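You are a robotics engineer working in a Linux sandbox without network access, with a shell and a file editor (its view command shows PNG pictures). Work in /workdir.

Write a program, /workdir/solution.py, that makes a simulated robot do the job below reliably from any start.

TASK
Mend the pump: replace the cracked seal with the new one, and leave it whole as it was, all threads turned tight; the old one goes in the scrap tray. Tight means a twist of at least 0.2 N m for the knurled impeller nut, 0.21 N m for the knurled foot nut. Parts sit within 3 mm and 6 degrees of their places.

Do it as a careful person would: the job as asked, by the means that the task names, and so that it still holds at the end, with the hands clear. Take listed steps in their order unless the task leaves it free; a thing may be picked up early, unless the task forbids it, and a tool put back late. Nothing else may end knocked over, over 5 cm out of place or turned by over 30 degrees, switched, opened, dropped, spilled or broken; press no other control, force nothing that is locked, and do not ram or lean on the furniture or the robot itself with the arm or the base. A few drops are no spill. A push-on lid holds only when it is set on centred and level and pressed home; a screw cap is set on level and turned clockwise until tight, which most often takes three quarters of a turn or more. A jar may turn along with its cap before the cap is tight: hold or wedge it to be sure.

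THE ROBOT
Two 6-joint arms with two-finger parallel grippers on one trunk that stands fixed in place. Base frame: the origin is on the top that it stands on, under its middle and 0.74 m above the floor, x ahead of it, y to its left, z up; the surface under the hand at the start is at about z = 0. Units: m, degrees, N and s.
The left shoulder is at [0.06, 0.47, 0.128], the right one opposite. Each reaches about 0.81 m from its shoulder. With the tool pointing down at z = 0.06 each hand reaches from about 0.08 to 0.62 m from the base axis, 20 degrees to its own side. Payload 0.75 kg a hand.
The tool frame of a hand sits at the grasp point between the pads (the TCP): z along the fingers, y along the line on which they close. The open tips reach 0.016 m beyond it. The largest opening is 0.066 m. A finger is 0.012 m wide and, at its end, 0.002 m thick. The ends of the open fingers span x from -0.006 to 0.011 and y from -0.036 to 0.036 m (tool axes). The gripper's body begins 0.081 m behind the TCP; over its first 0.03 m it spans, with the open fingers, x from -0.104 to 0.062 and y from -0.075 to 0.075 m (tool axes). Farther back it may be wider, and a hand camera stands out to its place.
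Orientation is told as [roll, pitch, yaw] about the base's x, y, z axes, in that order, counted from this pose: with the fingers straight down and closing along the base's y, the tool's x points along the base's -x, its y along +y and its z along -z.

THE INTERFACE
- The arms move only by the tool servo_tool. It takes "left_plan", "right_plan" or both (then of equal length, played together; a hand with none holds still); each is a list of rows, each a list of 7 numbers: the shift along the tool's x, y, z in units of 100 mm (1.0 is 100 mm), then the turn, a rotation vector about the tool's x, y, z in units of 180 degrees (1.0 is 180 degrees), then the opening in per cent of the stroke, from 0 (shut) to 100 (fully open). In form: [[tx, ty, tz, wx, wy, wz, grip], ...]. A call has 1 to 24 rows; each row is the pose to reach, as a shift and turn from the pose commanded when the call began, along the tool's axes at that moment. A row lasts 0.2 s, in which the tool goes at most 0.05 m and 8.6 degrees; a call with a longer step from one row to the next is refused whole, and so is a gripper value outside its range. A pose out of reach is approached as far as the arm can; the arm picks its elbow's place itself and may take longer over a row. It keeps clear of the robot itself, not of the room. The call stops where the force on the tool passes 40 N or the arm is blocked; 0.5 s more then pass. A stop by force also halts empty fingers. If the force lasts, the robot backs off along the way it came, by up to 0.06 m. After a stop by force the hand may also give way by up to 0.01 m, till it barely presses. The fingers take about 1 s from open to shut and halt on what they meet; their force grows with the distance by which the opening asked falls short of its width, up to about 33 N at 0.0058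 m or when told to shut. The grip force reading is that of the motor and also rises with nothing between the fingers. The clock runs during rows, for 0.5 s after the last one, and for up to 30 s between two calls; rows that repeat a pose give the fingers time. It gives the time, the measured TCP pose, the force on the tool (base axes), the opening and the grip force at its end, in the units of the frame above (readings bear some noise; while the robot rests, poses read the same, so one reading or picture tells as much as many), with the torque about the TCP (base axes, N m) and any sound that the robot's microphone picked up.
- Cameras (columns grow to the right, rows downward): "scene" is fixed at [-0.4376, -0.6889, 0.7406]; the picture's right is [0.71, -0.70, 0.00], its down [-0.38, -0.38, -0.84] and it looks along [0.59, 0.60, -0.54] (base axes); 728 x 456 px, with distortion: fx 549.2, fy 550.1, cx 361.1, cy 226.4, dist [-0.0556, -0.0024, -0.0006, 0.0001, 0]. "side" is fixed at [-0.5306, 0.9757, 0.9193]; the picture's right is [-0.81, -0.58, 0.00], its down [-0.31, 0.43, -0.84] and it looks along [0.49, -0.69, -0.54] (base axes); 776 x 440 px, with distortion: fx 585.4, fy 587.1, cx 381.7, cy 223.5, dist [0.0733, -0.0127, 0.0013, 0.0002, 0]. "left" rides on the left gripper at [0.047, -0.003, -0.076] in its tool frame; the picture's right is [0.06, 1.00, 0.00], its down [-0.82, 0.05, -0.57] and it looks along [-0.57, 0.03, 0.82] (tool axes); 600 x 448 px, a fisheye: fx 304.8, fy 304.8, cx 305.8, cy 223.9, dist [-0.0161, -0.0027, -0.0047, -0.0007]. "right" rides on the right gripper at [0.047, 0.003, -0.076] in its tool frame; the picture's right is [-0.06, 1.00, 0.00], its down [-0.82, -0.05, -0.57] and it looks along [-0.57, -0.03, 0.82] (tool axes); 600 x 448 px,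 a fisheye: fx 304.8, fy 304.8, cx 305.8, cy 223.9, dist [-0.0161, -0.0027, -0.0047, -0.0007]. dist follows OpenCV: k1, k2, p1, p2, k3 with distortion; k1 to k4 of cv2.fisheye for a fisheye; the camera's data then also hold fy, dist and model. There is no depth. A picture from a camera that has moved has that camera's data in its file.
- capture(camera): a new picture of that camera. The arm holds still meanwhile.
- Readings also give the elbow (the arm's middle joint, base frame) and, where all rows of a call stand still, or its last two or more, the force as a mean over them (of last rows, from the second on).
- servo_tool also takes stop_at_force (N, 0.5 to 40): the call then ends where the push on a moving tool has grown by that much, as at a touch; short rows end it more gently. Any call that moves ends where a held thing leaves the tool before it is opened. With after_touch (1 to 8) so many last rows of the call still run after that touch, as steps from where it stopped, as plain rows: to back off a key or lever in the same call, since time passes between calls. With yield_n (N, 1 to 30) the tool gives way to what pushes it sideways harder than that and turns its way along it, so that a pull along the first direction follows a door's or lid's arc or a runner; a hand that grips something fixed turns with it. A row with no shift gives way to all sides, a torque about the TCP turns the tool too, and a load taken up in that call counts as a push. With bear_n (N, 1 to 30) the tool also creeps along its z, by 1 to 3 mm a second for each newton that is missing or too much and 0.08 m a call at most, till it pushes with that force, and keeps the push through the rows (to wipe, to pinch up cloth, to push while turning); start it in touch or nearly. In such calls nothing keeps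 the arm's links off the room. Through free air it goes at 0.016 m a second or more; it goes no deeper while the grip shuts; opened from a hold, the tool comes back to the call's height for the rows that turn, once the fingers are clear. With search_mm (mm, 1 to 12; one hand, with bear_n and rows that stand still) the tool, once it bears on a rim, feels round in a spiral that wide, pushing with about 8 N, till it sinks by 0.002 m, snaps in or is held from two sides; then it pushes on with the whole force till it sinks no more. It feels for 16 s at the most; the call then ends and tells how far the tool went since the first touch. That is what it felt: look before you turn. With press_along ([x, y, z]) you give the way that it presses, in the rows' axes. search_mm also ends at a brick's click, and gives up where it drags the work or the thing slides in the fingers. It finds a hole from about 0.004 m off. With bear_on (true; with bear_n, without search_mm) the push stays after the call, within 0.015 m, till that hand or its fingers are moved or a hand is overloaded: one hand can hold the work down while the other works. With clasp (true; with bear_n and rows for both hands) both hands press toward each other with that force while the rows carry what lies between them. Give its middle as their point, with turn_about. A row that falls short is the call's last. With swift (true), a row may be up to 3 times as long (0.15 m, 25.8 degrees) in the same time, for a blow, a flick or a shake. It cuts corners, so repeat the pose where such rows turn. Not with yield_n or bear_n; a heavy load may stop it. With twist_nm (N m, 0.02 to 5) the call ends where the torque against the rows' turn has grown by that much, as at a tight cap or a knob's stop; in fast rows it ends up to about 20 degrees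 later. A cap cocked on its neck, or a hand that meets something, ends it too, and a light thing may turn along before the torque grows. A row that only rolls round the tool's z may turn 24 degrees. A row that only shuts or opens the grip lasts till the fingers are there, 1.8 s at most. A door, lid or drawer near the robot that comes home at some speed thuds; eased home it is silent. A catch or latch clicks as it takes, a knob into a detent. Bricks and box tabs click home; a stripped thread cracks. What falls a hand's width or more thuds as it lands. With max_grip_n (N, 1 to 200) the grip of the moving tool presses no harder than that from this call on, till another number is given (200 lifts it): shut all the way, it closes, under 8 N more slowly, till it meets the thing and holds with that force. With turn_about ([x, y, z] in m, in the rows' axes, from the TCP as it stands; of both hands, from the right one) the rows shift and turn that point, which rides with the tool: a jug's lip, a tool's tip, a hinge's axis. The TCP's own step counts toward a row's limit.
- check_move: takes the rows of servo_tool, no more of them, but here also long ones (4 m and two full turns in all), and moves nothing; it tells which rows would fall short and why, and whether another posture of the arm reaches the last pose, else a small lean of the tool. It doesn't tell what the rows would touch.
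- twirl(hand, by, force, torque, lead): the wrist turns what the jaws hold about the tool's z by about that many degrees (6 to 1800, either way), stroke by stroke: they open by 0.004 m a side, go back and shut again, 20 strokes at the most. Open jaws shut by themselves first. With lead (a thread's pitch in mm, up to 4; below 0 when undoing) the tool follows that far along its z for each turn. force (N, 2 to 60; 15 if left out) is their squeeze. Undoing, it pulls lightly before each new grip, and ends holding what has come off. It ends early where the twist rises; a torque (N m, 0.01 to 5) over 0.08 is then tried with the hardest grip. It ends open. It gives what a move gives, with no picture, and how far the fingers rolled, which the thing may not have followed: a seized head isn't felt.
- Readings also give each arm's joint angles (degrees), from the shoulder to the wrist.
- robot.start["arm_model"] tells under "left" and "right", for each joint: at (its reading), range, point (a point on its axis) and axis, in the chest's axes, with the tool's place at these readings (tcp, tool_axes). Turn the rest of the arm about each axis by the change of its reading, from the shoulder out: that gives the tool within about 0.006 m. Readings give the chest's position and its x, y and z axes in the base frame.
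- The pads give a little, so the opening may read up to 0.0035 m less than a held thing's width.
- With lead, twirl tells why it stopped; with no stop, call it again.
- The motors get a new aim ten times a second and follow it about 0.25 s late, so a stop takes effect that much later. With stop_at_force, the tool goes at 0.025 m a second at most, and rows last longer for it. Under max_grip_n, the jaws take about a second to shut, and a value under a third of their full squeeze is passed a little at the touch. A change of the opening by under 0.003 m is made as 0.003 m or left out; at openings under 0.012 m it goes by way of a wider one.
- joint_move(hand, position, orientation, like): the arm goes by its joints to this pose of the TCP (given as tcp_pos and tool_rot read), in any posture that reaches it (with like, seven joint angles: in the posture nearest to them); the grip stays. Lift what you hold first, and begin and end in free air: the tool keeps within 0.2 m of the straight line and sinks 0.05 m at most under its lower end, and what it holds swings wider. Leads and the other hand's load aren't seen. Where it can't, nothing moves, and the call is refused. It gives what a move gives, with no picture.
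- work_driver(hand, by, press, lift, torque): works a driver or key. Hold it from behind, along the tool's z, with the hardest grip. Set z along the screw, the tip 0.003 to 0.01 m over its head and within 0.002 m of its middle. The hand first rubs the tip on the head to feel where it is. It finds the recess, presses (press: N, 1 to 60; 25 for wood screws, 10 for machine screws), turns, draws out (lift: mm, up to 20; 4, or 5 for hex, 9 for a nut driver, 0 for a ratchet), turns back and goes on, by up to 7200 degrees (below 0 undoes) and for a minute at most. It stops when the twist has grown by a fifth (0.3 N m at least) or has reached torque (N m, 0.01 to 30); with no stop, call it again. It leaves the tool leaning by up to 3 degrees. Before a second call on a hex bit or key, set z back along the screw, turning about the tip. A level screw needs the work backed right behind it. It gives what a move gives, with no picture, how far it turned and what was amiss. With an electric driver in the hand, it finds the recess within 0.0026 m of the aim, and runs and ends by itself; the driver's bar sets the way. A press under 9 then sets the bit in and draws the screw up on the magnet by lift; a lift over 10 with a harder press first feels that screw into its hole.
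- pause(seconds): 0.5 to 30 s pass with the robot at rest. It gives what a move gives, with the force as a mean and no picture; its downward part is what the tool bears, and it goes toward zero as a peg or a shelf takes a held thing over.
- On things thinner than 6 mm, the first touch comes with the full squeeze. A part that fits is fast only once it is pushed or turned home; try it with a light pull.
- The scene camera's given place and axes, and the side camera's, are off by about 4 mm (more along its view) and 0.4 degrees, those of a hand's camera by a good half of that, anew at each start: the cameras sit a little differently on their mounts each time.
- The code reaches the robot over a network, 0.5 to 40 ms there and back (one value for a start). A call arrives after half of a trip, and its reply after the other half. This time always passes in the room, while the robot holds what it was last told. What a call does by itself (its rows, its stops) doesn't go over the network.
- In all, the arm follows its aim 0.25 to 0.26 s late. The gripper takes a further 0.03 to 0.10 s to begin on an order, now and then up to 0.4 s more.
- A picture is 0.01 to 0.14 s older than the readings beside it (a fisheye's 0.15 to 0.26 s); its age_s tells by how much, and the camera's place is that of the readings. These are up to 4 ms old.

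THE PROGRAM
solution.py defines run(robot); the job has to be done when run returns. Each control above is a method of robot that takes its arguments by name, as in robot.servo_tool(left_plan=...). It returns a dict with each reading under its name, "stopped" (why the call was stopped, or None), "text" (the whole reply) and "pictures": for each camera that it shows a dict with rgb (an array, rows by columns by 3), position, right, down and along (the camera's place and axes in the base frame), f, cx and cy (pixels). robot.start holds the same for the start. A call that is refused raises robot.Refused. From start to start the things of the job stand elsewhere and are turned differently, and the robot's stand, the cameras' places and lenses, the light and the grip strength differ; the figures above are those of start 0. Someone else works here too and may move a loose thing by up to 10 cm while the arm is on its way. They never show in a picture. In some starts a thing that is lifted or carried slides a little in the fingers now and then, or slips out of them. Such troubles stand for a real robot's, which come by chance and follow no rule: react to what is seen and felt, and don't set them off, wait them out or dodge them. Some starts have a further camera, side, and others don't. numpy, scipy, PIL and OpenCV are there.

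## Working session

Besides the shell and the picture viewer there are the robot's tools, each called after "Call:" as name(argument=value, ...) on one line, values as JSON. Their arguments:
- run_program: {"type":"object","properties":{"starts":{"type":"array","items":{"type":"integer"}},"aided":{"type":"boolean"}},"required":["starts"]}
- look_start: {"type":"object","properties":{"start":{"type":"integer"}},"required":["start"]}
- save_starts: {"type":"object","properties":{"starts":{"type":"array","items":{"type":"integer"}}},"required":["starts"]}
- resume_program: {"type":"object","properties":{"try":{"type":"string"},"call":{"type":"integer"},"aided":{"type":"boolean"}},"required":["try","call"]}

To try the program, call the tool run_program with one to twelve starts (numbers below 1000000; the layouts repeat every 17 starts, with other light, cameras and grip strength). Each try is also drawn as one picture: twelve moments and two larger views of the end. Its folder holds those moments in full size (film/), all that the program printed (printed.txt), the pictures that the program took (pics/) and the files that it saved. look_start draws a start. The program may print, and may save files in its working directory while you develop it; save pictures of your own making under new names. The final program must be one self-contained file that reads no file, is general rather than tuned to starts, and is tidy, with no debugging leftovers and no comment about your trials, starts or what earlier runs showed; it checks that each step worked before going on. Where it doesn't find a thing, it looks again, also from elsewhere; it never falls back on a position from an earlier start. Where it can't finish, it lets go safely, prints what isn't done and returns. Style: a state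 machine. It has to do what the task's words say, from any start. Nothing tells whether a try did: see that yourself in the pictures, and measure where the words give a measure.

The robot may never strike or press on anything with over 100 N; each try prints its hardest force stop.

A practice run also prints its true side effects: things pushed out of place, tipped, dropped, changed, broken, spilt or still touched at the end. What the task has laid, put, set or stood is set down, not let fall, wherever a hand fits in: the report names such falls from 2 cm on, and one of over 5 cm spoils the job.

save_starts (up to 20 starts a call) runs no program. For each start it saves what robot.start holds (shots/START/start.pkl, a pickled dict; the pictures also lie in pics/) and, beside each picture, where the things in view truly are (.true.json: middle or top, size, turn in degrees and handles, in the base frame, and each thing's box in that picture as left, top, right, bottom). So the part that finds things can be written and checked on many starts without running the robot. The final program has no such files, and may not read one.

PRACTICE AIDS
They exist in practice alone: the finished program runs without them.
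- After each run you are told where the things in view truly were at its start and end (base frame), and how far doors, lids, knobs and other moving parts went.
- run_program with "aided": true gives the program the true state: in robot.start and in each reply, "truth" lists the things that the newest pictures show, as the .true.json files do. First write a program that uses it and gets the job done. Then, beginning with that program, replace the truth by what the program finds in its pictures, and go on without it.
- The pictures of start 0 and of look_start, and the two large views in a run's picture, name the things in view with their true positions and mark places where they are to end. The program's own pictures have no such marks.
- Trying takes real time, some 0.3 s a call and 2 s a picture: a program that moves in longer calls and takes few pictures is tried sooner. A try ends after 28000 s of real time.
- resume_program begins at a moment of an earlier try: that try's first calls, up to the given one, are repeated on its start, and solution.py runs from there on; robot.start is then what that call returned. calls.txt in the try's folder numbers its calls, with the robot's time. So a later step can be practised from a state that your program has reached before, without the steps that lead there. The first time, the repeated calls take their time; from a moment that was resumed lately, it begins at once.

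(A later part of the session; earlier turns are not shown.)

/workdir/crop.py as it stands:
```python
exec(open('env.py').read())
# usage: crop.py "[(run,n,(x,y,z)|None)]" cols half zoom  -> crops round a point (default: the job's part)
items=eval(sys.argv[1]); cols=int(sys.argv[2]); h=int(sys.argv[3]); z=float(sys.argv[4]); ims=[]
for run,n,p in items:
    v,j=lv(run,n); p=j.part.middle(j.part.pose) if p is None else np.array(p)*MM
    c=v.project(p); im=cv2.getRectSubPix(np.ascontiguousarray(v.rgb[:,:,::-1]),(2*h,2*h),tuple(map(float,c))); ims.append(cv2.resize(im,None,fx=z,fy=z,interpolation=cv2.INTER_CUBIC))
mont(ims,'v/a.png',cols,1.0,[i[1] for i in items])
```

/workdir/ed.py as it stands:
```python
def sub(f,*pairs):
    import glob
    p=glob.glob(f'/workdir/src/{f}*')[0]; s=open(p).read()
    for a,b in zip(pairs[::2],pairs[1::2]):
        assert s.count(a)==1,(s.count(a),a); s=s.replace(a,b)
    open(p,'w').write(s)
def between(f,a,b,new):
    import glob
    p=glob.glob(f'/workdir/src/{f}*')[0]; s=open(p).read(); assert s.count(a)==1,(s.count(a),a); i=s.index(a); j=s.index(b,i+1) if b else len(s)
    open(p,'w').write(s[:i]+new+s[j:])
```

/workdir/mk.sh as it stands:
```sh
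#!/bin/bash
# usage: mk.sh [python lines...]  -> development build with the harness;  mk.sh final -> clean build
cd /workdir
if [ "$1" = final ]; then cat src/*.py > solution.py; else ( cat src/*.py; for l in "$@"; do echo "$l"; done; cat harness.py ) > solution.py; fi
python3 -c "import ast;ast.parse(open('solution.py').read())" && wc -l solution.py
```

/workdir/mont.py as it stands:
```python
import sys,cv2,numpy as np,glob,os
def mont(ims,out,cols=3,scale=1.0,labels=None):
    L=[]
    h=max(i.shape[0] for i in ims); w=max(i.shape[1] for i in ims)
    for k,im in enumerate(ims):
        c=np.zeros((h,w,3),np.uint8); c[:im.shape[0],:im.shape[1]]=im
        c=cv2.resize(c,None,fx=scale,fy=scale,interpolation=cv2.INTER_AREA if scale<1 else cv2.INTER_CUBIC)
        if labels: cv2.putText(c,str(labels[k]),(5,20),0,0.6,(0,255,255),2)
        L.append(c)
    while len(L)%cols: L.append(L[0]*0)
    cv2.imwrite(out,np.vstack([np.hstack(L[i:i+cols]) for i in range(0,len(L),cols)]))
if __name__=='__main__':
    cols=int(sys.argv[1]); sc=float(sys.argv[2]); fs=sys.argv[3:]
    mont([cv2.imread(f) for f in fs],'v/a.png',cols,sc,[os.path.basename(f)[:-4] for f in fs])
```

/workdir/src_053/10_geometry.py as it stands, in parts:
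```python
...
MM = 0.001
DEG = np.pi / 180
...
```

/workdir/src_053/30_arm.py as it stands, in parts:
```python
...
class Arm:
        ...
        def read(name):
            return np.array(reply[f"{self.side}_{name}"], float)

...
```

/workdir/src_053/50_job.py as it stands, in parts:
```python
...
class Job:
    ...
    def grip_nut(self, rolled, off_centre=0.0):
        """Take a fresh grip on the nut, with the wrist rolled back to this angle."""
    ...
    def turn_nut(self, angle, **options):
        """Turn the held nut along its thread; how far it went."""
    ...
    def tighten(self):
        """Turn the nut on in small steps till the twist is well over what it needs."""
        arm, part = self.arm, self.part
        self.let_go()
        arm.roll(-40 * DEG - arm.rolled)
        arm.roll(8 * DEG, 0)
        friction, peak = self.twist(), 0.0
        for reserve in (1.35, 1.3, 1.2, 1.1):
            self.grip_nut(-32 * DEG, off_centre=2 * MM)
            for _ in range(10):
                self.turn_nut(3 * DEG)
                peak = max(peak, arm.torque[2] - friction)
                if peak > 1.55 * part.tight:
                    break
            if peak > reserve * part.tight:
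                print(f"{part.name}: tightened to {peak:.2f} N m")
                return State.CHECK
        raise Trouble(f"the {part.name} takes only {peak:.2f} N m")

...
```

```bash
cd /workdir && grep -c "heard" runs/058_start161/log.txt; for r in runs/05[34]_* runs/040_* runs/039_*; do grep -h "shut w" $r/log.txt | awk '{for(i=1;i<=NF;i++) if($i=="grip") print $(i+1)}' | sort -n | awk '{a[NR]=$1} END{printf "%s ", a[int(NR/2)]}'; done; echo
python3 - <<'E'
exec(open('ed.py').read())
sub('50','''        for reserve in (1.35, 1.3, 1.2, 1.1):
            self.grip_nut(-32 * DEG, off_centre=2 * MM)
            for _ in range(10):
                self.turn_nut(3 * DEG)
                peak = max(peak, arm.torque[2] - friction)
                if peak > 1.55 * part.tight:
''','''        for reserve in (2.1, 2.0, 1.8, 1.5):
            self.grip_nut(-32 * DEG, off_centre=2 * MM)
            for _ in range(12):
                self.turn_nut(3 * DEG)
                peak = max(peak, arm.torque[2] - friction)
                if peak > 2.25 * part.tight:
''','''"""Turn the nut on in small steps till the twist is well over what it needs."""''','''"""Turn the nut on in small steps till the twist is about twice its need, as the reading is only rough."""''')
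E
python3 lint.py; diff -r src src_053 | head -40; ./mk.sh
```

```text
0
32.9 33.0 33.0 33.0 33.1 33.0 33.0 33.0 32.9 33.0 32.8 33.0 32.9 33.1 32.9 32.9 33.0 33.0 32.8 33.0 33.0 33.0 33.0 33.0 32.9 32.9 33.0 32.9 33.0 32.9 32.9 33.0 32.9 33.0 33.0 32.9 33.0 32.9 33.0 32.9 32.9 33.1 33.0 33.0 33.1 33.0 33.0 32.9 
diff -r src/40_bench.py src_053/40_bench.py
213,214c213
<             if (free[index] > MM and BODY.hides(eye, rim).mean() < 0.3
<                     and all(arm.angles_for(at) is not None for at in (tool, above[chosen[index]]))):
---
>             if free[index] > MM and BODY.hides(eye, rim).mean() < 0.3 and arm.angles_for(tool) is not None:
diff -r src/50_job.py src_053/50_job.py
537c537
<         """Turn the nut on in small steps till the twist is about twice its need, as the reading is only rough."""
---
>         """Turn the nut on in small steps till the twist is well over what it needs."""
543c543
<         for reserve in (2.1, 2.0, 1.8, 1.5):
---
>         for reserve in (1.35, 1.3, 1.2, 1.1):
545c545
<             for _ in range(12):
---
>             for _ in range(10):
548c548
<                 if peak > 2.25 * part.tight:
---
>                 if peak > 1.55 * part.tight:
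2150 solution.py
```

Call:
run_program(starts=[163,164,165,166,167,168,169,170,171,172,173,174])

```text
start 163: the program ran to its end; ended at 1377 s after 1048 calls; force stops 0; side effects: none; picture: runs/059_start163/film.png
truly, at the start (base frame, m): new seal middle [0.119, -0.04, 0.007], turned -97.0 degrees; suction plate middle [0.145, 0.1, 0.134], turned -90.0 degrees; strainer basket middle [0.145, 0.1, 0.15], turned -90.0 degrees; stud spacer middle [0.145, 0.166, 0.137], turned -90.0 degrees; stud spacer middle [0.145, 0.034, 0.137], turned -90.0 degrees; knurled foot nut middle [0.145, 0.166, 0.161], turned -90.0 degrees; knurled foot nut middle [0.145, 0.034, 0.161], turned -90.0 degrees; scrap tray top [0.22, -0.16, 0.008], turned -90.0 degrees; drainage pump leaflet middle [0.535, 0.293, 0.133], turned -111.0 degrees; scrap tray middle [0.22, -0.16, 0.022], turned -90.0 degrees
truly, at the end (base frame, m): new seal middle [0.145, 0.099, 0.103], turned -93.0 degrees; suction plate middle [0.145, 0.1, 0.134], turned -90.0 degrees; strainer basket middle [0.145, 0.099, 0.15], turned -90.0 degrees; stud spacer middle [0.146, 0.166, 0.137], turned -92.0 degrees; stud spacer middle [0.144, 0.035, 0.137], turned -93.0 degrees; knurled foot nut middle [0.145, 0.166, 0.161], turned -48.0 degrees; knurled foot nut middle [0.145, 0.034, 0.161], turned -104.0 degrees; cracked seal middle [0.224, -0.161, 0.015], turned 48.0 degrees; scrap tray top [0.22, -0.16, 0.008], turned -90.0 degrees; drainage pump leaflet middle [0.535, 0.293, 0.133], turned -111.0 degrees
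impeller nut: tightened to 0.44 N m
foot nut: tightened to 0.59 N m
fetch: the foot nut is not where it was
foot nut: tightened to 0.52 N m
UNDONE 0 troubles 1 t 1377 real 2248

start 164: the program ran to its end; ended at 1335 s after 1020 calls; force stops 0; side effects: none; picture: runs/059_start164/film.png
truly, at the start (base frame, m): new seal middle [0.082, -0.124, 0.007], turned -40.0 degrees; suction plate middle [0.145, 0.05, 0.134], turned -90.0 degrees; strainer basket middle [0.145, 0.05, 0.15], turned -90.0 degrees; stud spacer middle [0.145, 0.116, 0.137], turned -90.0 degrees; stud spacer middle [0.145, -0.016, 0.137], turned -90.0 degrees; knurled foot nut middle [0.145, 0.116, 0.161], turned -90.0 degrees; knurled foot nut middle [0.145, -0.016, 0.161], turned -90.0 degrees; scrap tray top [0.22, -0.21, 0.008], turned -90.0 degrees; scrap tray middle [0.22, -0.21, 0.022], turned -90.0 degrees; drainage pump leaflet middle [0.575, 0.233, 0.133], turned -106.0 degrees
truly, at the end (base frame, m): new seal middle [0.145, 0.05, 0.103], turned -41.0 degrees; suction plate middle [0.145, 0.05, 0.134], turned -90.0 degrees; strainer basket middle [0.146, 0.05, 0.15], turned -90.0 degrees; stud spacer middle [0.144, 0.116, 0.137], turned -91.0 degrees; stud spacer middle [0.145, -0.017, 0.137], turned -89.0 degrees; knurled foot nut middle [0.145, 0.116, 0.161], turned -39.0 degrees; knurled foot nut middle [0.145, -0.016, 0.161], turned -159.0 degrees; cracked seal middle [0.222, -0.21, 0.015], turned 18.0 degrees; scrap tray top [0.22, -0.21, 0.008], turned -90.0 degrees; scrap tray middle [0.22, -0.21, 0.022], turned -90.0 degrees
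impeller nut: tightened to 0.45 N m
foot nut: tightened to 0.60 N m
foot nut: tightened to 0.52 N m
UNDONE 0 troubles 0 t 1335 real 2185

start 165: the program ran to its end; ended at 994 s after 567 calls; force stops 0; side effects: none; picture: runs/059_start165/film.png
truly, at the start (base frame, m): new seal middle [-0.005, -0.208, 0.007], turned -2.0 degrees; suction plate middle [0.145, 0.0, 0.134], turned -90.0 degrees; strainer basket middle [0.145, 0.0, 0.15], turned -90.0 degrees; stud spacer middle [0.145, 0.066, 0.137], turned -90.0 degrees; stud spacer middle [0.145, -0.066, 0.137], turned -90.0 degrees; knurled foot nut middle [0.145, 0.066, 0.161], turned -90.0 degrees; knurled foot nut middle [0.145, -0.066, 0.161], turned -90.0 degrees; scrap tray top [0.22, -0.26, 0.008], turned -90.0 degrees; scrap tray middle [0.22, -0.26, 0.022], turned -90.0 degrees; drainage pump leaflet middle [0.535, 0.171, 0.133], turned -90.0 degrees
truly, at the end (base frame, m): new seal middle [-0.005, -0.208, 0.007], turned -2.0 degrees; open impeller middle [0.117, 0.154, 0.012], turned -88.0 degrees; suction plate middle [0.327, 0.132, 0.01], turned -82.0 degrees; strainer basket middle [0.112, 0.131, 0.041], turned 105.0 degrees; stud spacer middle [0.256, 0.072, 0.007], turned 14.0 degrees; stud spacer middle [0.088, -0.147, 0.007], turned 39.0 degrees; knurled foot nut middle [0.236, 0.273, 0.013], turned -150.0 degrees; knurled foot nut middle [0.339, -0.126, 0.013], turned 156.0 degrees; knurled impeller nut middle [0.166, 0.262, 0.007], turned -136.0 degrees; cracked seal middle [0.145, 0.0, 0.103], turned -90.0 degrees; scrap tray top [0.22, -0.26, 0.008], turned -90.0 degrees; scrap tray middle [0.22, -0.26, 0.022], turned -90.0 degrees
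park: stopped in row 6 (left hand): the held thing left the tool; the commanded pose is now the measured one
search: the impeller is nowhere to be seen
UNDONE 10 troubles 1 t 994 real 1522

start 166: the program ran to its end; ended at 1309 s after 1010 calls; force stops 0; side effects: none; picture: runs/059_start166/film.png
truly, at the start (base frame, m): new seal middle [0.156, -0.009, 0.007], turned -29.0 degrees; suction plate middle [0.145, 0.1, 0.134], turned -90.0 degrees; strainer basket middle [0.145, 0.1, 0.15], turned -90.0 degrees; stud spacer middle [0.145, 0.166, 0.137], turned -90.0 degrees; stud spacer middle [0.145, 0.034, 0.137], turned -90.0 degrees; knurled foot nut middle [0.145, 0.166, 0.161], turned -90.0 degrees; knurled foot nut middle [0.145, 0.034, 0.161], turned -90.0 degrees; scrap tray top [0.22, -0.16, 0.008], turned -90.0 degrees; drainage pump leaflet middle [0.512, 0.357, 0.133], turned -92.0 degrees; scrap tray middle [0.22, -0.16, 0.022], turned -90.0 degrees
truly, at the end (base frame, m): new seal middle [0.145, 0.1, 0.103], turned -37.0 degrees; suction plate middle [0.145, 0.1, 0.134], turned -90.0 degrees; strainer basket middle [0.145, 0.101, 0.15], turned -90.0 degrees; stud spacer middle [0.145, 0.167, 0.137], turned -92.0 degrees; stud spacer middle [0.145, 0.035, 0.137], turned -114.0 degrees; knurled foot nut middle [0.145, 0.166, 0.161], turned -44.0 degrees; knurled foot nut middle [0.145, 0.034, 0.161], turned -39.0 degrees; cracked seal middle [0.222, -0.16, 0.015], turned 42.0 degrees; scrap tray top [0.22, -0.16, 0.008], turned -90.0 degrees; drainage pump leaflet middle [0.512, 0.357, 0.133], turned -92.0 degrees
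impeller nut: tightened to 0.47 N m
foot nut: tightened to 0.50 N m
foot nut: tightened to 0.50 N m
UNDONE 0 troubles 0 t 1309 real 2032

start 167: the program ran to its end; ended at 1521 s after 832 calls; force stops 0; side effects: none; picture: runs/059_start167/film.png
truly, at the start (base frame, m): new seal middle [0.048, 0.132, 0.007], turned -8.0 degrees; suction plate middle [0.145, 0.1, 0.134], turned -90.0 degrees; strainer basket middle [0.145, 0.1, 0.15], turned -90.0 degrees; stud spacer middle [0.145, 0.166, 0.137], turned -90.0 degrees; stud spacer middle [0.145, 0.034, 0.137], turned -90.0 degrees; knurled foot nut middle [0.145, 0.166, 0.161], turned -90.0 degrees; knurled foot nut middle [0.145, 0.034, 0.161], turned -90.0 degrees; scrap tray top [0.22, -0.16, 0.008], turned -90.0 degrees; drainage pump leaflet middle [0.408, 0.295, 0.133], turned -96.0 degrees; scrap tray middle [0.22, -0.16, 0.022], turned -90.0 degrees
truly, at the end (base frame, m): new seal middle [0.145, 0.1, 0.103], turned -8.0 degrees; open impeller middle [0.262, 0.094, 0.013], turned -72.0 degrees; suction plate middle [0.039, 0.271, 0.01], turned -4.0 degrees; strainer basket middle [0.197, 0.264, 0.02], turned 34.0 degrees; stud spacer middle [0.204, -0.028, 0.007], turned -94.0 degrees; stud spacer middle [0.284, 0.231, 0.007], turned 131.0 degrees; knurled foot nut middle [0.103, -0.059, 0.013], turned -156.0 degrees; knurled foot nut middle [-0.02, 0.191, 0.013], turned 157.0 degrees; knurled impeller nut middle [0.272, 0.484, 0.007], turned -72.0 degrees; cracked seal middle [0.221, -0.16, 0.015], turned -4.0 degrees; scrap tray top [0.22, -0.16, 0.008], turned -90.0 degrees; drainage pump leaflet middle [0.413, 0.295, 0.133], turned -95.0 degrees
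park: stopped in row 5 (left hand): the held thing left the tool; the commanded pose is now the measured one
park: stopped in row 1 (left hand): the held thing left the tool; the commanded pose is now the measured one
fetch: the impeller is not where it was
search: the impeller is nowhere to be seen
UNDONE 8 troubles 3 t 1521 real 2371

start 168: the program ran to its end; ended at 1400 s after 1067 calls; force stops 0; side effects: none; picture: runs/059_start168/film.png
truly, at the start (base frame, m): new seal middle [0.006, -0.195, 0.007], turned 39.0 degrees; suction plate middle [0.145, 0.1, 0.134], turned -90.0 degrees; strainer basket middle [0.145, 0.1, 0.15], turned -90.0 degrees; stud spacer middle [0.145, 0.166, 0.137], turned -90.0 degrees; stud spacer middle [0.145, 0.034, 0.137], turned -90.0 degrees; knurled foot nut middle [0.145, 0.166, 0.161], turned -90.0 degrees; knurled foot nut middle [0.145, 0.034, 0.161], turned -90.0 degrees; scrap tray top [0.175, -0.111, 0.008], turned 70.0 degrees; drainage pump leaflet middle [0.381, 0.384, 0.133], turned -69.0 degrees
truly, at the end (base frame, m): suction plate middle [0.146, 0.1, 0.134], turned -90.0 degrees; strainer basket middle [0.145, 0.101, 0.15], turned -90.0 degrees; stud spacer middle [0.144, 0.166, 0.137], turned -127.0 degrees; stud spacer middle [0.145, 0.035, 0.137], turned -90.0 degrees; knurled foot nut middle [0.145, 0.166, 0.161], turned -48.0 degrees; knurled foot nut middle [0.145, 0.034, 0.161], turned -50.0 degrees; cracked seal middle [0.17, -0.092, 0.015], turned -39.0 degrees; scrap tray top [0.175, -0.111, 0.008], turned 70.0 degrees; drainage pump leaflet middle [0.381, 0.384, 0.133], turned -69.0 degrees
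impeller nut: tightened to 0.47 N m
fetch: the suction plate is not where it was
foot nut: tightened to 0.49 N m
foot nut: tightened to 0.50 N m
UNDONE 0 troubles 1 t 1400 real 2138

start 169: the program ran to its end; ended at 1430 s after 1106 calls; force stops 0; side effects: none; picture: runs/059_start169/film.png
truly, at the start (base frame, m): new seal middle [0.119, -0.145, 0.007], turned 159.0 degrees; suction plate middle [0.145, 0.05, 0.134], turned -90.0 degrees; strainer basket middle [0.145, 0.05, 0.15], turned -90.0 degrees; stud spacer middle [0.145, 0.116, 0.137], turned -90.0 degrees; stud spacer middle [0.145, -0.016, 0.137], turned -90.0 degrees; knurled foot nut middle [0.145, 0.116, 0.161], turned -90.0 degrees; knurled foot nut middle [0.145, -0.016, 0.161], turned -90.0 degrees; scrap tray top [0.22, -0.21, 0.008], turned -90.0 degrees; scrap tray middle [0.22, -0.21, 0.022], turned -90.0 degrees; drainage pump leaflet middle [0.443, 0.346, 0.133], turned -100.0 degrees
truly, at the end (base frame, m): new seal middle [0.145, 0.049, 0.103], turned 157.0 degrees; suction plate middle [0.145, 0.049, 0.134], turned -90.0 degrees; strainer basket middle [0.145, 0.049, 0.15], turned -90.0 degrees; stud spacer middle [0.146, 0.116, 0.137], turned -96.0 degrees; stud spacer middle [0.145, -0.015, 0.137], turned -88.0 degrees; knurled foot nut middle [0.145, 0.116, 0.161], turned -39.0 degrees; knurled foot nut middle [0.145, -0.016, 0.161], turned -43.0 degrees; cracked seal middle [0.221, -0.209, 0.015], turned 34.0 degrees; scrap tray top [0.22, -0.21, 0.008], turned -90.0 degrees; drainage pump leaflet middle [0.443, 0.346, 0.133], turned -100.0 degrees; scrap tray middle [0.22, -0.21, 0.022], turned -90.0 degrees
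impeller nut: tightened to 0.38 N m
fit: the spacer misses its pin
foot nut: tightened to 0.53 N m
foot nut: tightened to 0.55 N m
UNDONE 0 troubles 1 t 1430 real 2160

start 170: the program ran to its end; ended at 1367 s after 1043 calls; force stops 0; side effects: none; picture: runs/059_start170/film.png
truly, at the start (base frame, m): new seal middle [0.129, -0.019, 0.007], turned -75.0 degrees; suction plate middle [0.095, 0.1, 0.134], turned -90.0 degrees; strainer basket middle [0.095, 0.1, 0.15], turned -90.0 degrees; stud spacer middle [0.095, 0.034, 0.137], turned -90.0 degrees; knurled foot nut middle [0.095, 0.166, 0.161], turned -90.0 degrees; knurled foot nut middle [0.095, 0.034, 0.161], turned -90.0 degrees; scrap tray top [0.06, -0.172, 0.008], turned 178.0 degrees; drainage pump leaflet middle [0.334, 0.3, 0.133], turned -96.0 degrees
truly, at the end (base frame, m): new seal middle [0.095, 0.1, 0.103], turned -75.0 degrees; suction plate middle [0.096, 0.1, 0.134], turned -90.0 degrees; strainer basket middle [0.094, 0.1, 0.15], turned -90.0 degrees; stud spacer middle [0.094, 0.165, 0.137], turned -92.0 degrees; stud spacer middle [0.095, 0.035, 0.137], turned -90.0 degrees; knurled foot nut middle [0.095, 0.166, 0.161], turned -51.0 degrees; knurled foot nut middle [0.095, 0.034, 0.161], turned -50.0 degrees; cracked seal middle [0.062, -0.172, 0.015], turned -79.0 degrees; scrap tray top [0.06, -0.172, 0.008], turned 178.0 degrees; drainage pump leaflet middle [0.334, 0.3, 0.133], turned -96.0 degrees
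park: the left arm has no free way to [ 0.33  -0.01   0.078]
impeller nut: tightened to 0.48 N m
foot nut: tightened to 0.48 N m
foot nut: tightened to 0.55 N m
UNDONE 0 troubles 1 t 1367 real 2258

start 171: the program ran to its end; ended at 1884 s after 1173 calls; force stops 0; side effects: none; picture: runs/059_start171/film.png
truly, at the start (base frame, m): new seal middle [0.1, -0.162, 0.007], turned 75.0 degrees; suction plate middle [0.145, 0.0, 0.134], turned -90.0 degrees; strainer basket middle [0.145, 0.0, 0.15], turned -90.0 degrees; stud spacer middle [0.145, 0.066, 0.137], turned -90.0 degrees; stud spacer middle [0.145, -0.066, 0.137], turned -90.0 degrees; knurled foot nut middle [0.145, 0.066, 0.161], turned -90.0 degrees; knurled foot nut middle [0.145, -0.066, 0.161], turned -90.0 degrees; scrap tray top [0.22, -0.26, 0.008], turned -90.0 degrees; scrap tray middle [0.22, -0.26, 0.022], turned -90.0 degrees; drainage pump leaflet middle [0.51, 0.341, 0.133], turned -89.0 degrees
truly, at the end (base frame, m): new seal middle [0.145, 0.0, 0.103], turned 76.0 degrees; suction plate middle [0.145, 0.001, 0.134], turned -90.0 degrees; strainer basket middle [0.178, 0.166, 0.02], turned 21.0 degrees; stud spacer middle [0.145, 0.065, 0.137], turned -92.0 degrees; stud spacer middle [0.196, -0.12, 0.007], turned 111.0 degrees; knurled foot nut middle [0.037, 0.148, 0.013], turned 111.0 degrees; knurled foot nut middle [0.354, -0.163, 0.013], turned 152.0 degrees; knurled impeller nut middle [0.145, 0.0, 0.141], turned -41.0 degrees; cracked seal middle [0.224, -0.257, 0.015], turned -105.0 degrees; scrap tray top [0.22, -0.26, 0.008], turned -90.0 degrees; drainage pump leaflet middle [0.51, 0.341, 0.133], turned -89.0 degrees; scrap tray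 middle [0.22, -0.26, 0.022], turned -90.0 degrees
impeller nut: tightened to 0.46 N m
fetch: the suction plate is not where it was
fetch: the spacer is not where it was
fetch: the spacer is not where it was
fetch: the spacer is not where it was
fetch: the spacer is not where it was
search: the spacer is nowhere to be seen
UNDONE 4 troubles 5 t 1884 real 2631

start 172: the program ran to its end; ended at 1381 s after 1041 calls; force stops 0; side effects: none; picture: runs/059_start172/film.png
truly, at the start (base frame, m): new seal middle [0.115, -0.084, 0.007], turned 142.0 degrees; suction plate middle [0.145, 0.05, 0.134], turned -90.0 degrees; strainer basket middle [0.145, 0.05, 0.15], turned -90.0 degrees; stud spacer middle [0.145, 0.116, 0.137], turned -90.0 degrees; stud spacer middle [0.145, -0.016, 0.137], turned -90.0 degrees; knurled foot nut middle [0.145, 0.116, 0.161], turned -90.0 degrees; knurled foot nut middle [0.145, -0.016, 0.161], turned -90.0 degrees; scrap tray top [0.22, -0.21, 0.008], turned -90.0 degrees; scrap tray middle [0.22, -0.21, 0.022], turned -90.0 degrees; drainage pump leaflet middle [0.587, 0.232, 0.133], turned -92.0 degrees
truly, at the end (base frame, m): new seal middle [0.145, 0.049, 0.103], turned -99.0 degrees; suction plate middle [0.145, 0.05, 0.134], turned -90.0 degrees; strainer basket middle [0.145, 0.051, 0.15], turned -90.0 degrees; stud spacer middle [0.144, 0.117, 0.137], turned -91.0 degrees; stud spacer middle [0.145, -0.017, 0.137], turned -80.0 degrees; knurled foot nut middle [0.145, 0.116, 0.161], turned -119.0 degrees; knurled foot nut middle [0.145, -0.016, 0.161], turned -41.0 degrees; cracked seal middle [0.222, -0.21, 0.015], turned 46.0 degrees; scrap tray top [0.22, -0.21, 0.008], turned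 -90.0 degrees; scrap tray middle [0.22, -0.21, 0.022], turned -90.0 degrees; drainage pump leaflet middle [0.587, 0.232, 0.133], turned -92.0 degrees
fetch: the new seal is not where it was
impeller nut: tightened to 0.43 N m
foot nut: tightened to 0.48 N m
foot nut: tightened to 0.50 N m
UNDONE 0 troubles 1 t 1381 real 2079

start 173: the program ran to its end; ended at 1317 s after 979 calls; force stops 0; side effects: none; picture: runs/059_start173/film.png
truly, at the start (base frame, m): new seal middle [0.042, -0.161, 0.007], turned -124.0 degrees; suction plate middle [0.145, 0.0, 0.134], turned -90.0 degrees; strainer basket middle [0.145, 0.0, 0.15], turned -90.0 degrees; stud spacer middle [0.145, 0.066, 0.137], turned -90.0 degrees; stud spacer middle [0.145, -0.066, 0.137], turned -90.0 degrees; knurled foot nut middle [0.145, 0.066, 0.161], turned -90.0 degrees; knurled foot nut middle [0.145, -0.066, 0.161], turned -90.0 degrees; scrap tray top [0.176, -0.213, 0.008], turned -80.0 degrees; scrap tray middle [0.176, -0.213, 0.022], turned -80.0 degrees; drainage pump leaflet middle [0.517, 0.208, 0.133], turned -90.0 degrees
truly, at the end (base frame, m): new seal middle [0.145, 0.0, 0.103], turned -125.0 degrees; suction plate middle [0.145, -0.001, 0.134], turned -90.0 degrees; strainer basket middle [0.145, 0.0, 0.15], turned -90.0 degrees; stud spacer middle [0.145, 0.066, 0.137], turned -92.0 degrees; stud spacer middle [0.145, -0.065, 0.137], turned -88.0 degrees; knurled foot nut middle [0.145, 0.066, 0.161], turned -40.0 degrees; knurled foot nut middle [0.145, -0.066, 0.161], turned -40.0 degrees; cracked seal middle [0.179, -0.212, 0.015], turned -103.0 degrees; scrap tray top [0.176, -0.213, 0.008], turned -80.0 degrees; drainage pump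 leaflet middle [0.517, 0.208, 0.133], turned -90.0 degrees; scrap tray middle [0.176, -0.213, 0.022], turned -80.0 degrees
impeller nut: tightened to 0.46 N m
foot nut: tightened to 0.51 N m
foot nut: tightened to 0.49 N m
UNDONE 0 troubles 0 t 1316 real 2139

start 174: the program ran to its end; ended at 1403 s after 1099 calls; force stops 0; side effects: none; picture: runs/059_start174/film.png
truly, at the start (base frame, m): new seal middle [0.065, -0.202, 0.007], turned 114.0 degrees; suction plate middle [0.145, 0.05, 0.134], turned -90.0 degrees; strainer basket middle [0.145, 0.05, 0.15], turned -90.0 degrees; stud spacer middle [0.145, 0.116, 0.137], turned -90.0 degrees; stud spacer middle [0.145, -0.016, 0.137], turned -90.0 degrees; knurled foot nut middle [0.145, 0.116, 0.161], turned -90.0 degrees; knurled foot nut middle [0.145, -0.016, 0.161], turned -90.0 degrees; scrap tray top [0.22, -0.21, 0.008], turned -90.0 degrees; scrap tray middle [0.22, -0.21, 0.022], turned -90.0 degrees; drainage pump leaflet middle [0.417, 0.267, 0.133], turned -101.0 degrees
truly, at the end (base frame, m): new seal middle [0.145, 0.05, 0.103], turned 112.0 degrees; suction plate middle [0.145, 0.049, 0.134], turned -90.0 degrees; strainer basket middle [0.145, 0.049, 0.15], turned -90.0 degrees; stud spacer middle [0.145, 0.117, 0.137], turned -92.0 degrees; stud spacer middle [0.146, -0.016, 0.137], turned -88.0 degrees; knurled foot nut middle [0.145, 0.116, 0.161], turned -54.0 degrees; knurled foot nut middle [0.145, -0.016, 0.161], turned -41.0 degrees; cracked seal middle [0.221, -0.208, 0.015], turned 119.0 degrees; scrap tray top [0.22, -0.21, 0.008], turned -90.0 degrees; drainage pump leaflet middle [0.417, 0.267, 0.133], turned -101.0 degrees; scrap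 tray middle [0.22, -0.21, 0.022], turned -90.0 degrees
impeller nut: tightened to 0.54 N m
fit: the suction plate does not go down
fit: the spacer misses its pin
foot nut: tightened to 0.51 N m
foot nut: tightened to 0.49 N m
UNDONE 0 troubles 2 t 1402 real 2182
```

```bash
cd /workdir; for s in 163 169 172; do echo "-- $s"; awk '/== TIGHTEN impeller/{f=1} /== CHECK impeller nut/{f=0} f' runs/059_start$s/log.txt | awk '/roll 3/{printf "%s ",$8} /shut/{printf "\n[shut w %s] ",$5} /twist/{printf "fr %s",$4}'; echo; done; grep -hE "heard" runs/059*/log.txt | sed 's/.*heard//' | sort | uniq -c; echo; awk '/== FETCH spacer/{c++} c>=2' runs/059_start171/log.txt | grep -E "==|PRINT|find|look|SPACER" | cut -c1-150 | head -70
```

```text
-- 163
fr 0.02
[shut w 24.4] 0.10 0.12 0.18 0.17 0.24 0.25 0.39 0.45 0.46 0.43 0.41 0.37 
-- 169
fr -0.02
[shut w 24.8] 0.20 0.20 0.29 0.34 0.28 0.29 0.29 0.27 0.28 0.28 0.23 0.27 
[shut w 24.8] 0.30 0.29 0.26 0.29 0.31 0.26 0.28 0.22 0.32 0.29 0.28 0.20 
[shut w 24.8] 0.35 0.35 0.32 0.36 0.36 0.36 0.30 0.31 0.28 0.29 0.26 0.20 
-- 172
fr -0.01
[shut w 24.6] 0.21 0.23 0.27 0.33 0.42 0.38 0.34 0.34 0.33 0.33 0.34 0.29 
      2 : thud

 754   1016 == FETCH spacer [1568s]
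 761   1026   look right [ 203. -117.   70.] rolled 148 tilt 4
 761   1026     fit ['SPACER'] sup 0.69/0.64 n 113 0.2 -0.6 -0.9 -0.1 -0.0 0.0
 761   1026     fit ['SPACER'] sup 0.66/0.60 n 113 0.2 -0.6 -0.8 -0.1 -0.0 0.0
 761   1026     fit ['SPACER'] sup 0.78/0.75 n 105 0.1 -1.4 -0.4 -8.0 0.2 -0.0
 764   1029   look right [ 200. -119.   42.] rolled 151 tilt 12
 764   1029     fit ['SPACER'] sup 0.51/0.46 n 111 0.2 0.3 3.3 -0.1 -0.0 0.0
 764   1029     fit ['SPACER'] sup 0.51/0.46 n 111 0.2 0.3 3.3 -0.1 -0.0 0.0
 764   1029     fit ['SPACER'] sup 0.52/0.50 n 114 0.2 -1.5 0.4 -1.7 -0.8 0.0
 764   1029 PRINT fetch: the spacer is not where it was
 764   1029 == RECOVER spacer [1585s]
 766   1031 == SEARCH spacer [1587s]
 771   1040   look right [ 187. -154.  151.] rolled 2 tilt 0
 771   1040     find spacer 771 [ 144. -170.    8.] 90 merit 0.19 0.83 0.46 clutter 0.00
 771   1040     find spacer 771 [ 201. -118.    6.] 0 merit 0.18 0.71 0.71 clutter 0.00
 771   1040     find spacer 771 [227. -55.  10.] 90 merit -0.15 0.51 0.35 clutter 0.33
 775   1051   look right [ 129. -165.   88.] rolled 94 tilt 0
 781   1057   look right [ 187. -112.  126.] rolled 93 tilt 0
 781   1057     find spacer 781 [ 202. -120.    5.] 15 merit 0.23 0.79 0.73 clutter 0.00
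 781   1057 == FETCH spacer [1629s]
 786   1063   look right [ 203. -120.   64.] rolled 91 tilt 7
 786   1063     fit ['SPACER'] sup 0.57/0.49 n 114 0.6 -0.4 -1.9 -0.1 0.0 -0.0
 786   1063     fit ['SPACER'] sup 0.55/0.49 n 114 0.6 -0.4 -1.8 -0.1 0.0 -0.0
 786   1063     fit ['SPACER'] sup 0.74/0.67 n 117 1.2 -0.7 -1.1 -4.0 -7.1 -0.0
 789   1066   look right [ 202. -118.   38.] rolled 99 tilt 14
 789   1066     fit ['SPACER'] sup 0.51/0.45 n 112 0.9 -0.1 2.9 -0.0 -0.0 -0.0
 789   1066     fit ['SPACER'] sup 0.51/0.45 n 112 0.9 -0.1 2.9 -0.0 -0.0 -0.0
 789   1066     fit ['SPACER'] sup 0.54/0.45 n 112 1.7 -0.8 0.9 0.1 -2.9 0.0
 789   1066 PRINT fetch: the spacer is not where it was
 789   1066 == RECOVER spacer [1643s]
 791   1068 == SEARCH spacer [1646s]
 796   1075   look right [ 281. -173.  149.] rolled 1 tilt 0
 796   1075     find spacer 796 [ 200. -117.    7.] 0 merit 0.15 0.70 0.63 clutter 0.00
 796   1075     find spacer 796 [ 353. -138.   11.] 90 merit -0.14 0.64 0.45 clutter 0.27
 800   1087   look right [ 186. -109.  129.] rolled 94 tilt 1
 800   1087     find spacer 800 [ 202. -120.    5.] 16 merit 0.21 0.75 0.71 clutter 0.00
 800   1087 == FETCH spacer [1682s]
 805   1093   look right [ 203. -120.   66.] rolled 94 tilt 7
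 805   1093     fit ['SPACER'] sup 0.56/0.43 n 114 0.3 -0.5 0.6 -0.1 -0.1 -0.0
 805   1093     fit ['SPACER'] sup 0.58/0.45 n 114 0.2 -0.5 0.9 -0.1 -0.1 -0.0
 805   1093     fit ['SPACER'] sup 0.69/0.63 n 120 0.8 -1.1 0.1 -4.7 -3.8 -0.0
 808   1095   look right [ 203. -118.   41.] rolled 97 tilt 13
 808   1095     fit ['SPACER'] sup 0.46/0.36 n 111 0.6 -0.9 -0.9 -0.1 0.1 -0.0
 808   1095     fit ['SPACER'] sup 0.46/0.36 n 111 0.6 -0.9 -0.9 -0.1 0.1 -0.0
 808   1095     fit ['SPACER'] sup 0.51/0.43 n 114 1.8 -2.0 -2.4 -4.9 -4.0 -0.0
 808   1095 PRINT fetch: the spacer is not where it was
 808   1095 == RECOVER spacer [1695s]
 810   1098 == SEARCH spacer [1697s]
 815   1104   look right [ 116. -279.  151.] rolled 3 tilt 1
 815   1104     find spacer 815 [ 147. -214.   11.] 90 merit -0.02 0.61 0.40 clutter 0.11
 819   1116   look right [180. -21. 219.] rolled 95 tilt 14
 819   1116     find spacer 819 [132. -72.  15.] 90 merit -0.02 0.66 0.41 clutter 0.85
 819   1116     find spacer 819 [187. -72.  16.] 101 merit -0.09 0.79 0.40 clutter 0.84
 819   1116     find spacer 819 [ 90. -71.  15.] 90 merit -0.13 0.60 0.54 clutter 0.81
 823   1126   look right [302.  13. 151.] rolled -93 tilt 1
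 823   1126     find spacer 823 [154.  76.  15.] 90 merit -0.12 0.70 0.46 clutter 0.84
 823   1126     find spacer 823 [160. 120.   9.] 90 merit -0.13 0.50 0.31 clutter 0.16
 830   1143   look right [ 59. -23. 192.] rolled 154 tilt 15
 834   1156   look right [ 180. -303.  160.] rolled -49 tilt 1
 834   1156     find spacer 834 [ 140. -240.    8.] 90 merit -0.04 0.48 0.19 clutter 0.00
 834   1156     find spacer 834 [ 145. -180.   11.] 90 merit -0.07 0.48 0.37 clutter 0.13
 834   1156     find spacer 834 [ 142. -286.    8.] 90 merit -0.11 0.47 0.38 clutter 0.07
 838   1168   look right [376. -59. 136.] rolled 48 tilt 15
 842   1177   look right [ 277. -248.  148.] rolled 1 tilt 0
 842   1177     find spacer 842 [ 347. -141.    9.] 90 merit -0.10 0.64 0.46 clutter 0.27
 846   1187   look right [ -56. -159.  147.] rolled 97 tilt 1
 846   1187     find spacer 846 [ -60. -335.   10.] 81 merit 0.09 0.63 0.45 clutter 0.00
 846   1187     find spacer 846 [ -64. -195.    8.] 90 merit 0.04 0.37 0.22 clutter 0.00
 846   1187     find spacer 846 [ -65. -133.    8.] 90 merit -0.00 0.38 0.37 clutter 0.00
 846   1187     find spacer 846 [-65. -87.   9.] 90 merit -0.01 0.43 0.25 clutter 0.00
```

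```bash
cd /workdir && cat env.py | head -40; python3 crop.py "[('059_start171',n,(200,-119,7)) for n in (761,764,781,786,789,808)]" 3 70 3
```

```text
import glob,pickle,os,sys,time
for _f in sorted(glob.glob('/workdir/src/*.py')): exec(compile(open(_f).read(),_f,'exec'))
np.set_printoptions(suppress=True,linewidth=200)
from top import truth
from mont import mont
def md(x): return np.round(np.r_[x[:3]/MM,x[3:6]/DEG],1)
def draw(view,things,others=(),zoom=2,col=(0,255,0),im=None):
    if im is None: im=cv2.resize(view.rgb[:,:,::-1],None,fx=zoom,fy=zoom,interpolation=cv2.INTER_CUBIC)
    for u in view.outline(things,others)[1]: cv2.circle(im,tuple(np.round(((u+.5)*zoom-.5)*16).astype(int)),12,col,-1,cv2.LINE_AA,4)
    return im
def fat(d):
    v=View(d); v.clear=d['clear']; v.hand=d.get('hand'); v.opening=d.get('opening',0); return v
G=lambda p:type('g',(),p)
def start(k): return pickle.load(open(f'/workdir/shots/{k}/start.pkl','rb'))
def tp(k,n):
    t=[t for t in truth(k) if t['name']==n][0]; return upright((*t.get('centre',t.get('top'))[:2],0),t['yaw']*DEG)
exec(open('/workdir/harness.py').read().split('def install')[0].replace('def print(','def _print('))
def lv(run,n):
    f=glob.glob(f'/workdir/runs/{run}/views/{n:04d}.pkl')[0]; d=pickle.load(open(f,'rb'))
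    d['rgb']=cv2.imdecode(d['rgb'],1); d['clear']=cv2.imdecode(d['clear'],0); v=fat(d); v.truth=d['truth']
    return v,undump(d['job'],None)
def ids(run): return sorted(int(os.path.basename(f)[:4]) for f in glob.glob(f'/workdir/runs/{run}/views/*.pkl'))
def state(run,n): return undump(open(glob.glob(f'/workdir/runs/{run}/states/{n:04d}.pkl')[0],'rb').read(),None)
```

View /workdir/v/a.png

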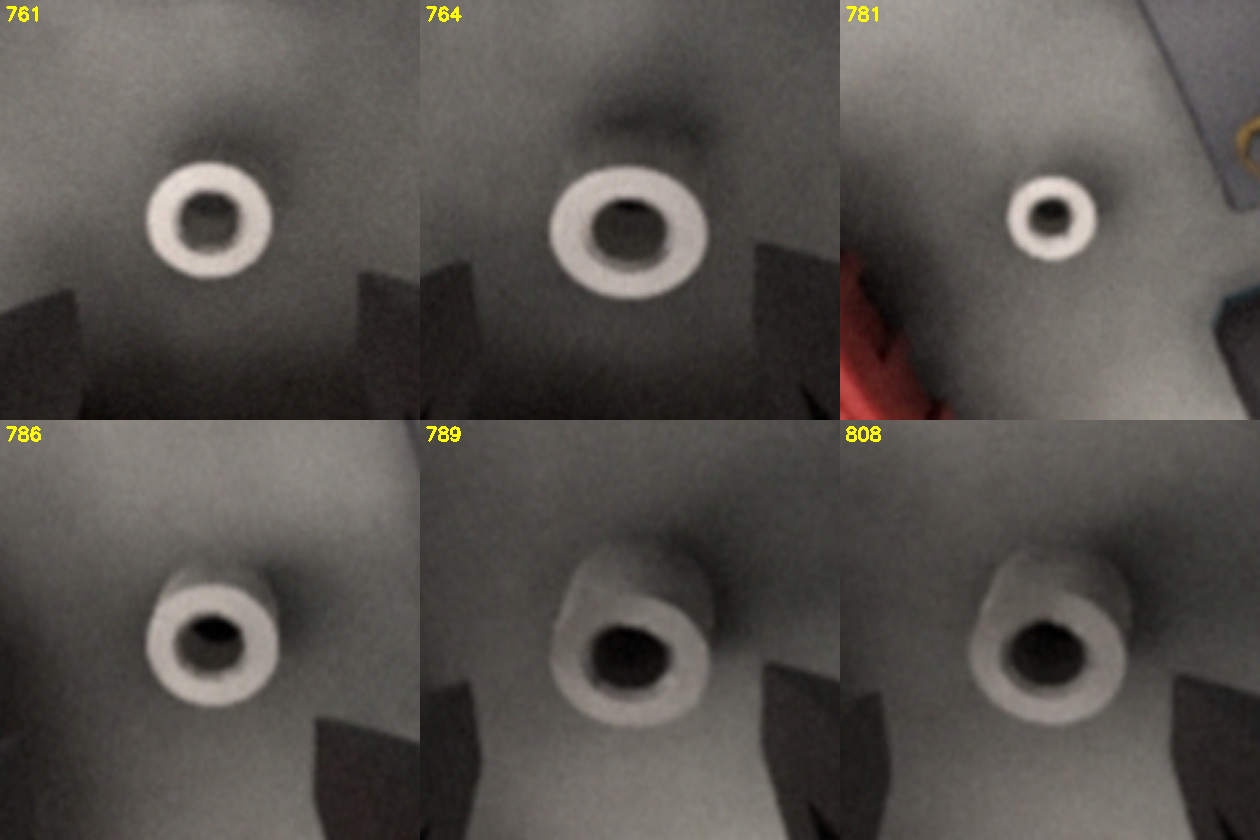

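```bash
cd /workdir && awk '/== LIFT_OFF impeller/{f=1} f' runs/059_start165/log.txt | grep -E "==|PRINT|find|look|push" | cut -c1-130 | head -24; echo; awk '/== UNSCREW impeller/{f=1} f' runs/059_start167/log.txt | grep -E "==|PRINT|find imp|IMPELLER'|!!" | cut -c1-130 | head -60; cat l5.py
```

```text
 402    585 == LIFT_OFF impeller [888s]
 408    591   look left [138.  -5. 165.] rolled 2 tilt 1
 413    596     push -0.6 0.6 -2.6 0.6 0.1 -0.1 z 186.6 F [-0.8  4.8 -7. ]
 413    596 == PARK impeller [903s]
 415    599 PRINT park: stopped in row 6 (left hand): the held thing left the tool; the commanded pose is now the measured one
 415    599 == RECOVER impeller [908s]
 418    603     push -0.4 0.3 -0.8 0.2 0.0 -0.1 z 242.1 F [ 0.5  0.7 -5.1]
 418    603 == SEARCH impeller [911s]
 422    606   look left [ 74. 207. 150.] rolled 2 tilt 0
 426    619   look left [202. 161. 188.] rolled 98 tilt 1
 430    632   look left [-52. 135. 146.] rolled -93 tilt 1
 435    645   look left [121. 301. 156.] rolled 157 tilt 1
 440    655   look left [102.  -7. 241.] rolled -45 tilt 1
 444    666   look left [324. 231. 151.] rolled 50 tilt 1
 449    682   look left [ 71. -22. 193.] rolled 2 tilt 1
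 454    695   look left [217.  21. 154.] rolled 97 tilt 16
 459    714   look left [120.  43. 200.] rolled -92 tilt 1
 464    734   look left [-59. 347. 148.] rolled 156 tilt 1
 471    746   look left [195. 186. 149.] rolled -47 tilt 0
 475    761   look left [334. 378. 148.] rolled 51 tilt 0
 480    772   look left [141. -21. 203.] rolled 2 tilt 1
 485    794   look right [ -42. -151.  131.] rolled 96 tilt 12
 491    808   look right [358. -49. 147.] rolled -96 tilt 15
 497    824   look right [ 143. -106.  155.] rolled -1 tilt 1

 316    450 == UNSCREW impeller nut [735s]
 357    530 == PARK impeller nut [839s]
 372    546 == LIFT_OFF impeller [867s]
 382    559 == PARK impeller [883s]
 384    562    !! servo_tool heard: thud
 384    562    !! servo_tool stopped in row 5 (left hand): the held thing left the tool; the commanded pose is now the measured on
 384    562 PRINT park: stopped in row 5 (left hand): the held thing left the tool; the commanded pose is now the measured one
 384    562 == RECOVER impeller [888s]
 387    565 == SEARCH impeller [891s]
 411    634     find impeller 411 [266.  89.  12.] 20 merit -0.10 0.51 0.49 clutter 0.07
 419    664     find impeller 419 [269.  88.   7.] 24 merit -0.10 0.48 0.44 clutter 0.04
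 493    869     find impeller 493 [257.  78.   1.] 26 merit -0.04 0.60 0.56 clutter 0.15
 493    869     find impeller 493 [263.  97.  30.] 18 merit -0.14 0.56 0.48 clutter 0.24
 536    997     find impeller 536 [265.  91.  32.] 12 merit 0.08 0.77 0.71 clutter 0.17
 536    997 == LIFT_OFF cracked seal [1591s]
 545   1012 == PARK cracked seal [1609s]
 546   1014    !! servo_tool stopped in row 1 (left hand): the held thing left the tool; the commanded pose is now the measured on
 546   1014 PRINT park: stopped in row 1 (left hand): the held thing left the tool; the commanded pose is now the measured one
 546   1014 == RECOVER cracked seal [1610s]
 549   1017 == SEARCH cracked seal [1614s]
 553   1021 == LIFT_OFF cracked seal [1620s]
 562   1030 == PARK cracked seal [1633s]
 578   1046 == FETCH cracked seal [1661s]
 596   1069 == SCRAP cracked seal [1694s]
 618   1092 == FETCH new seal [1736s]
 633   1112 == PARK new seal [1760s]
 647   1128 == FETCH new seal [1783s]
 661   1141 == FIT new seal [1801s]
 688   1167 == CHECK new seal [1842s]
 692   1170 == FETCH impeller [1848s]
 697   1175     fit ['IMPELLER'] sup 0.37/0.29 n 153 5.1 2.3 5.7 -0.1 0.7 -0.0
 697   1175     fit ['IMPELLER'] sup 0.44/0.40 n 156 0.6 0.5 0.5 0.1 -0.1 -0.0
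 697   1175     fit ['IMPELLER'] sup 0.55/0.54 n 154 2.5 1.4 0.5 -1.3 3.9 0.0
 697   1175 PRINT fetch: the impeller is not where it was
 697   1175 == RECOVER impeller [1855s]
 699   1178 == SEARCH impeller [1857s]
 755   1299     find impeller 755 [263.  88.  18.] 11 merit -0.10 0.47 0.41 clutter 0.04
 768   1335     find impeller 768 [263.  89.  15.] 10 merit -0.08 0.51 0.46 clutter 0.05
 800   1426     find impeller 800 [262.  90.  20.] 18 merit -0.10 0.56 0.44 clutter 0.14
 831   1512 PRINT search: the impeller is nowhere to be seen
 831   1512 == GIVE_UP impeller [2367s]
 831   1512 == WITHDRAW impeller [2367s]
 832   1521 PRINT UNDONE 8 troubles 3 t 1521 real 2371
exec(open('env.py').read())
run=sys.argv[1]; ns=eval(sys.argv[2])
ims=[lv(run,n)[0].rgb[:,:,::-1] for n in ns]
mont(ims,'v/a.png',int(sys.argv[3]) if len(sys.argv)>3 else 3,float(sys.argv[4]) if len(sys.argv)>4 else 1.0,ns)
```

```bash
cd /workdir && python3 crop.py "[('059_start165',n,(115,145,20)) for n in (422,426,435)]+[('059_start167',n,(262,94,13)) for n in (411,536,697)]" 3 130 1.6
```

```text
(no output)
```

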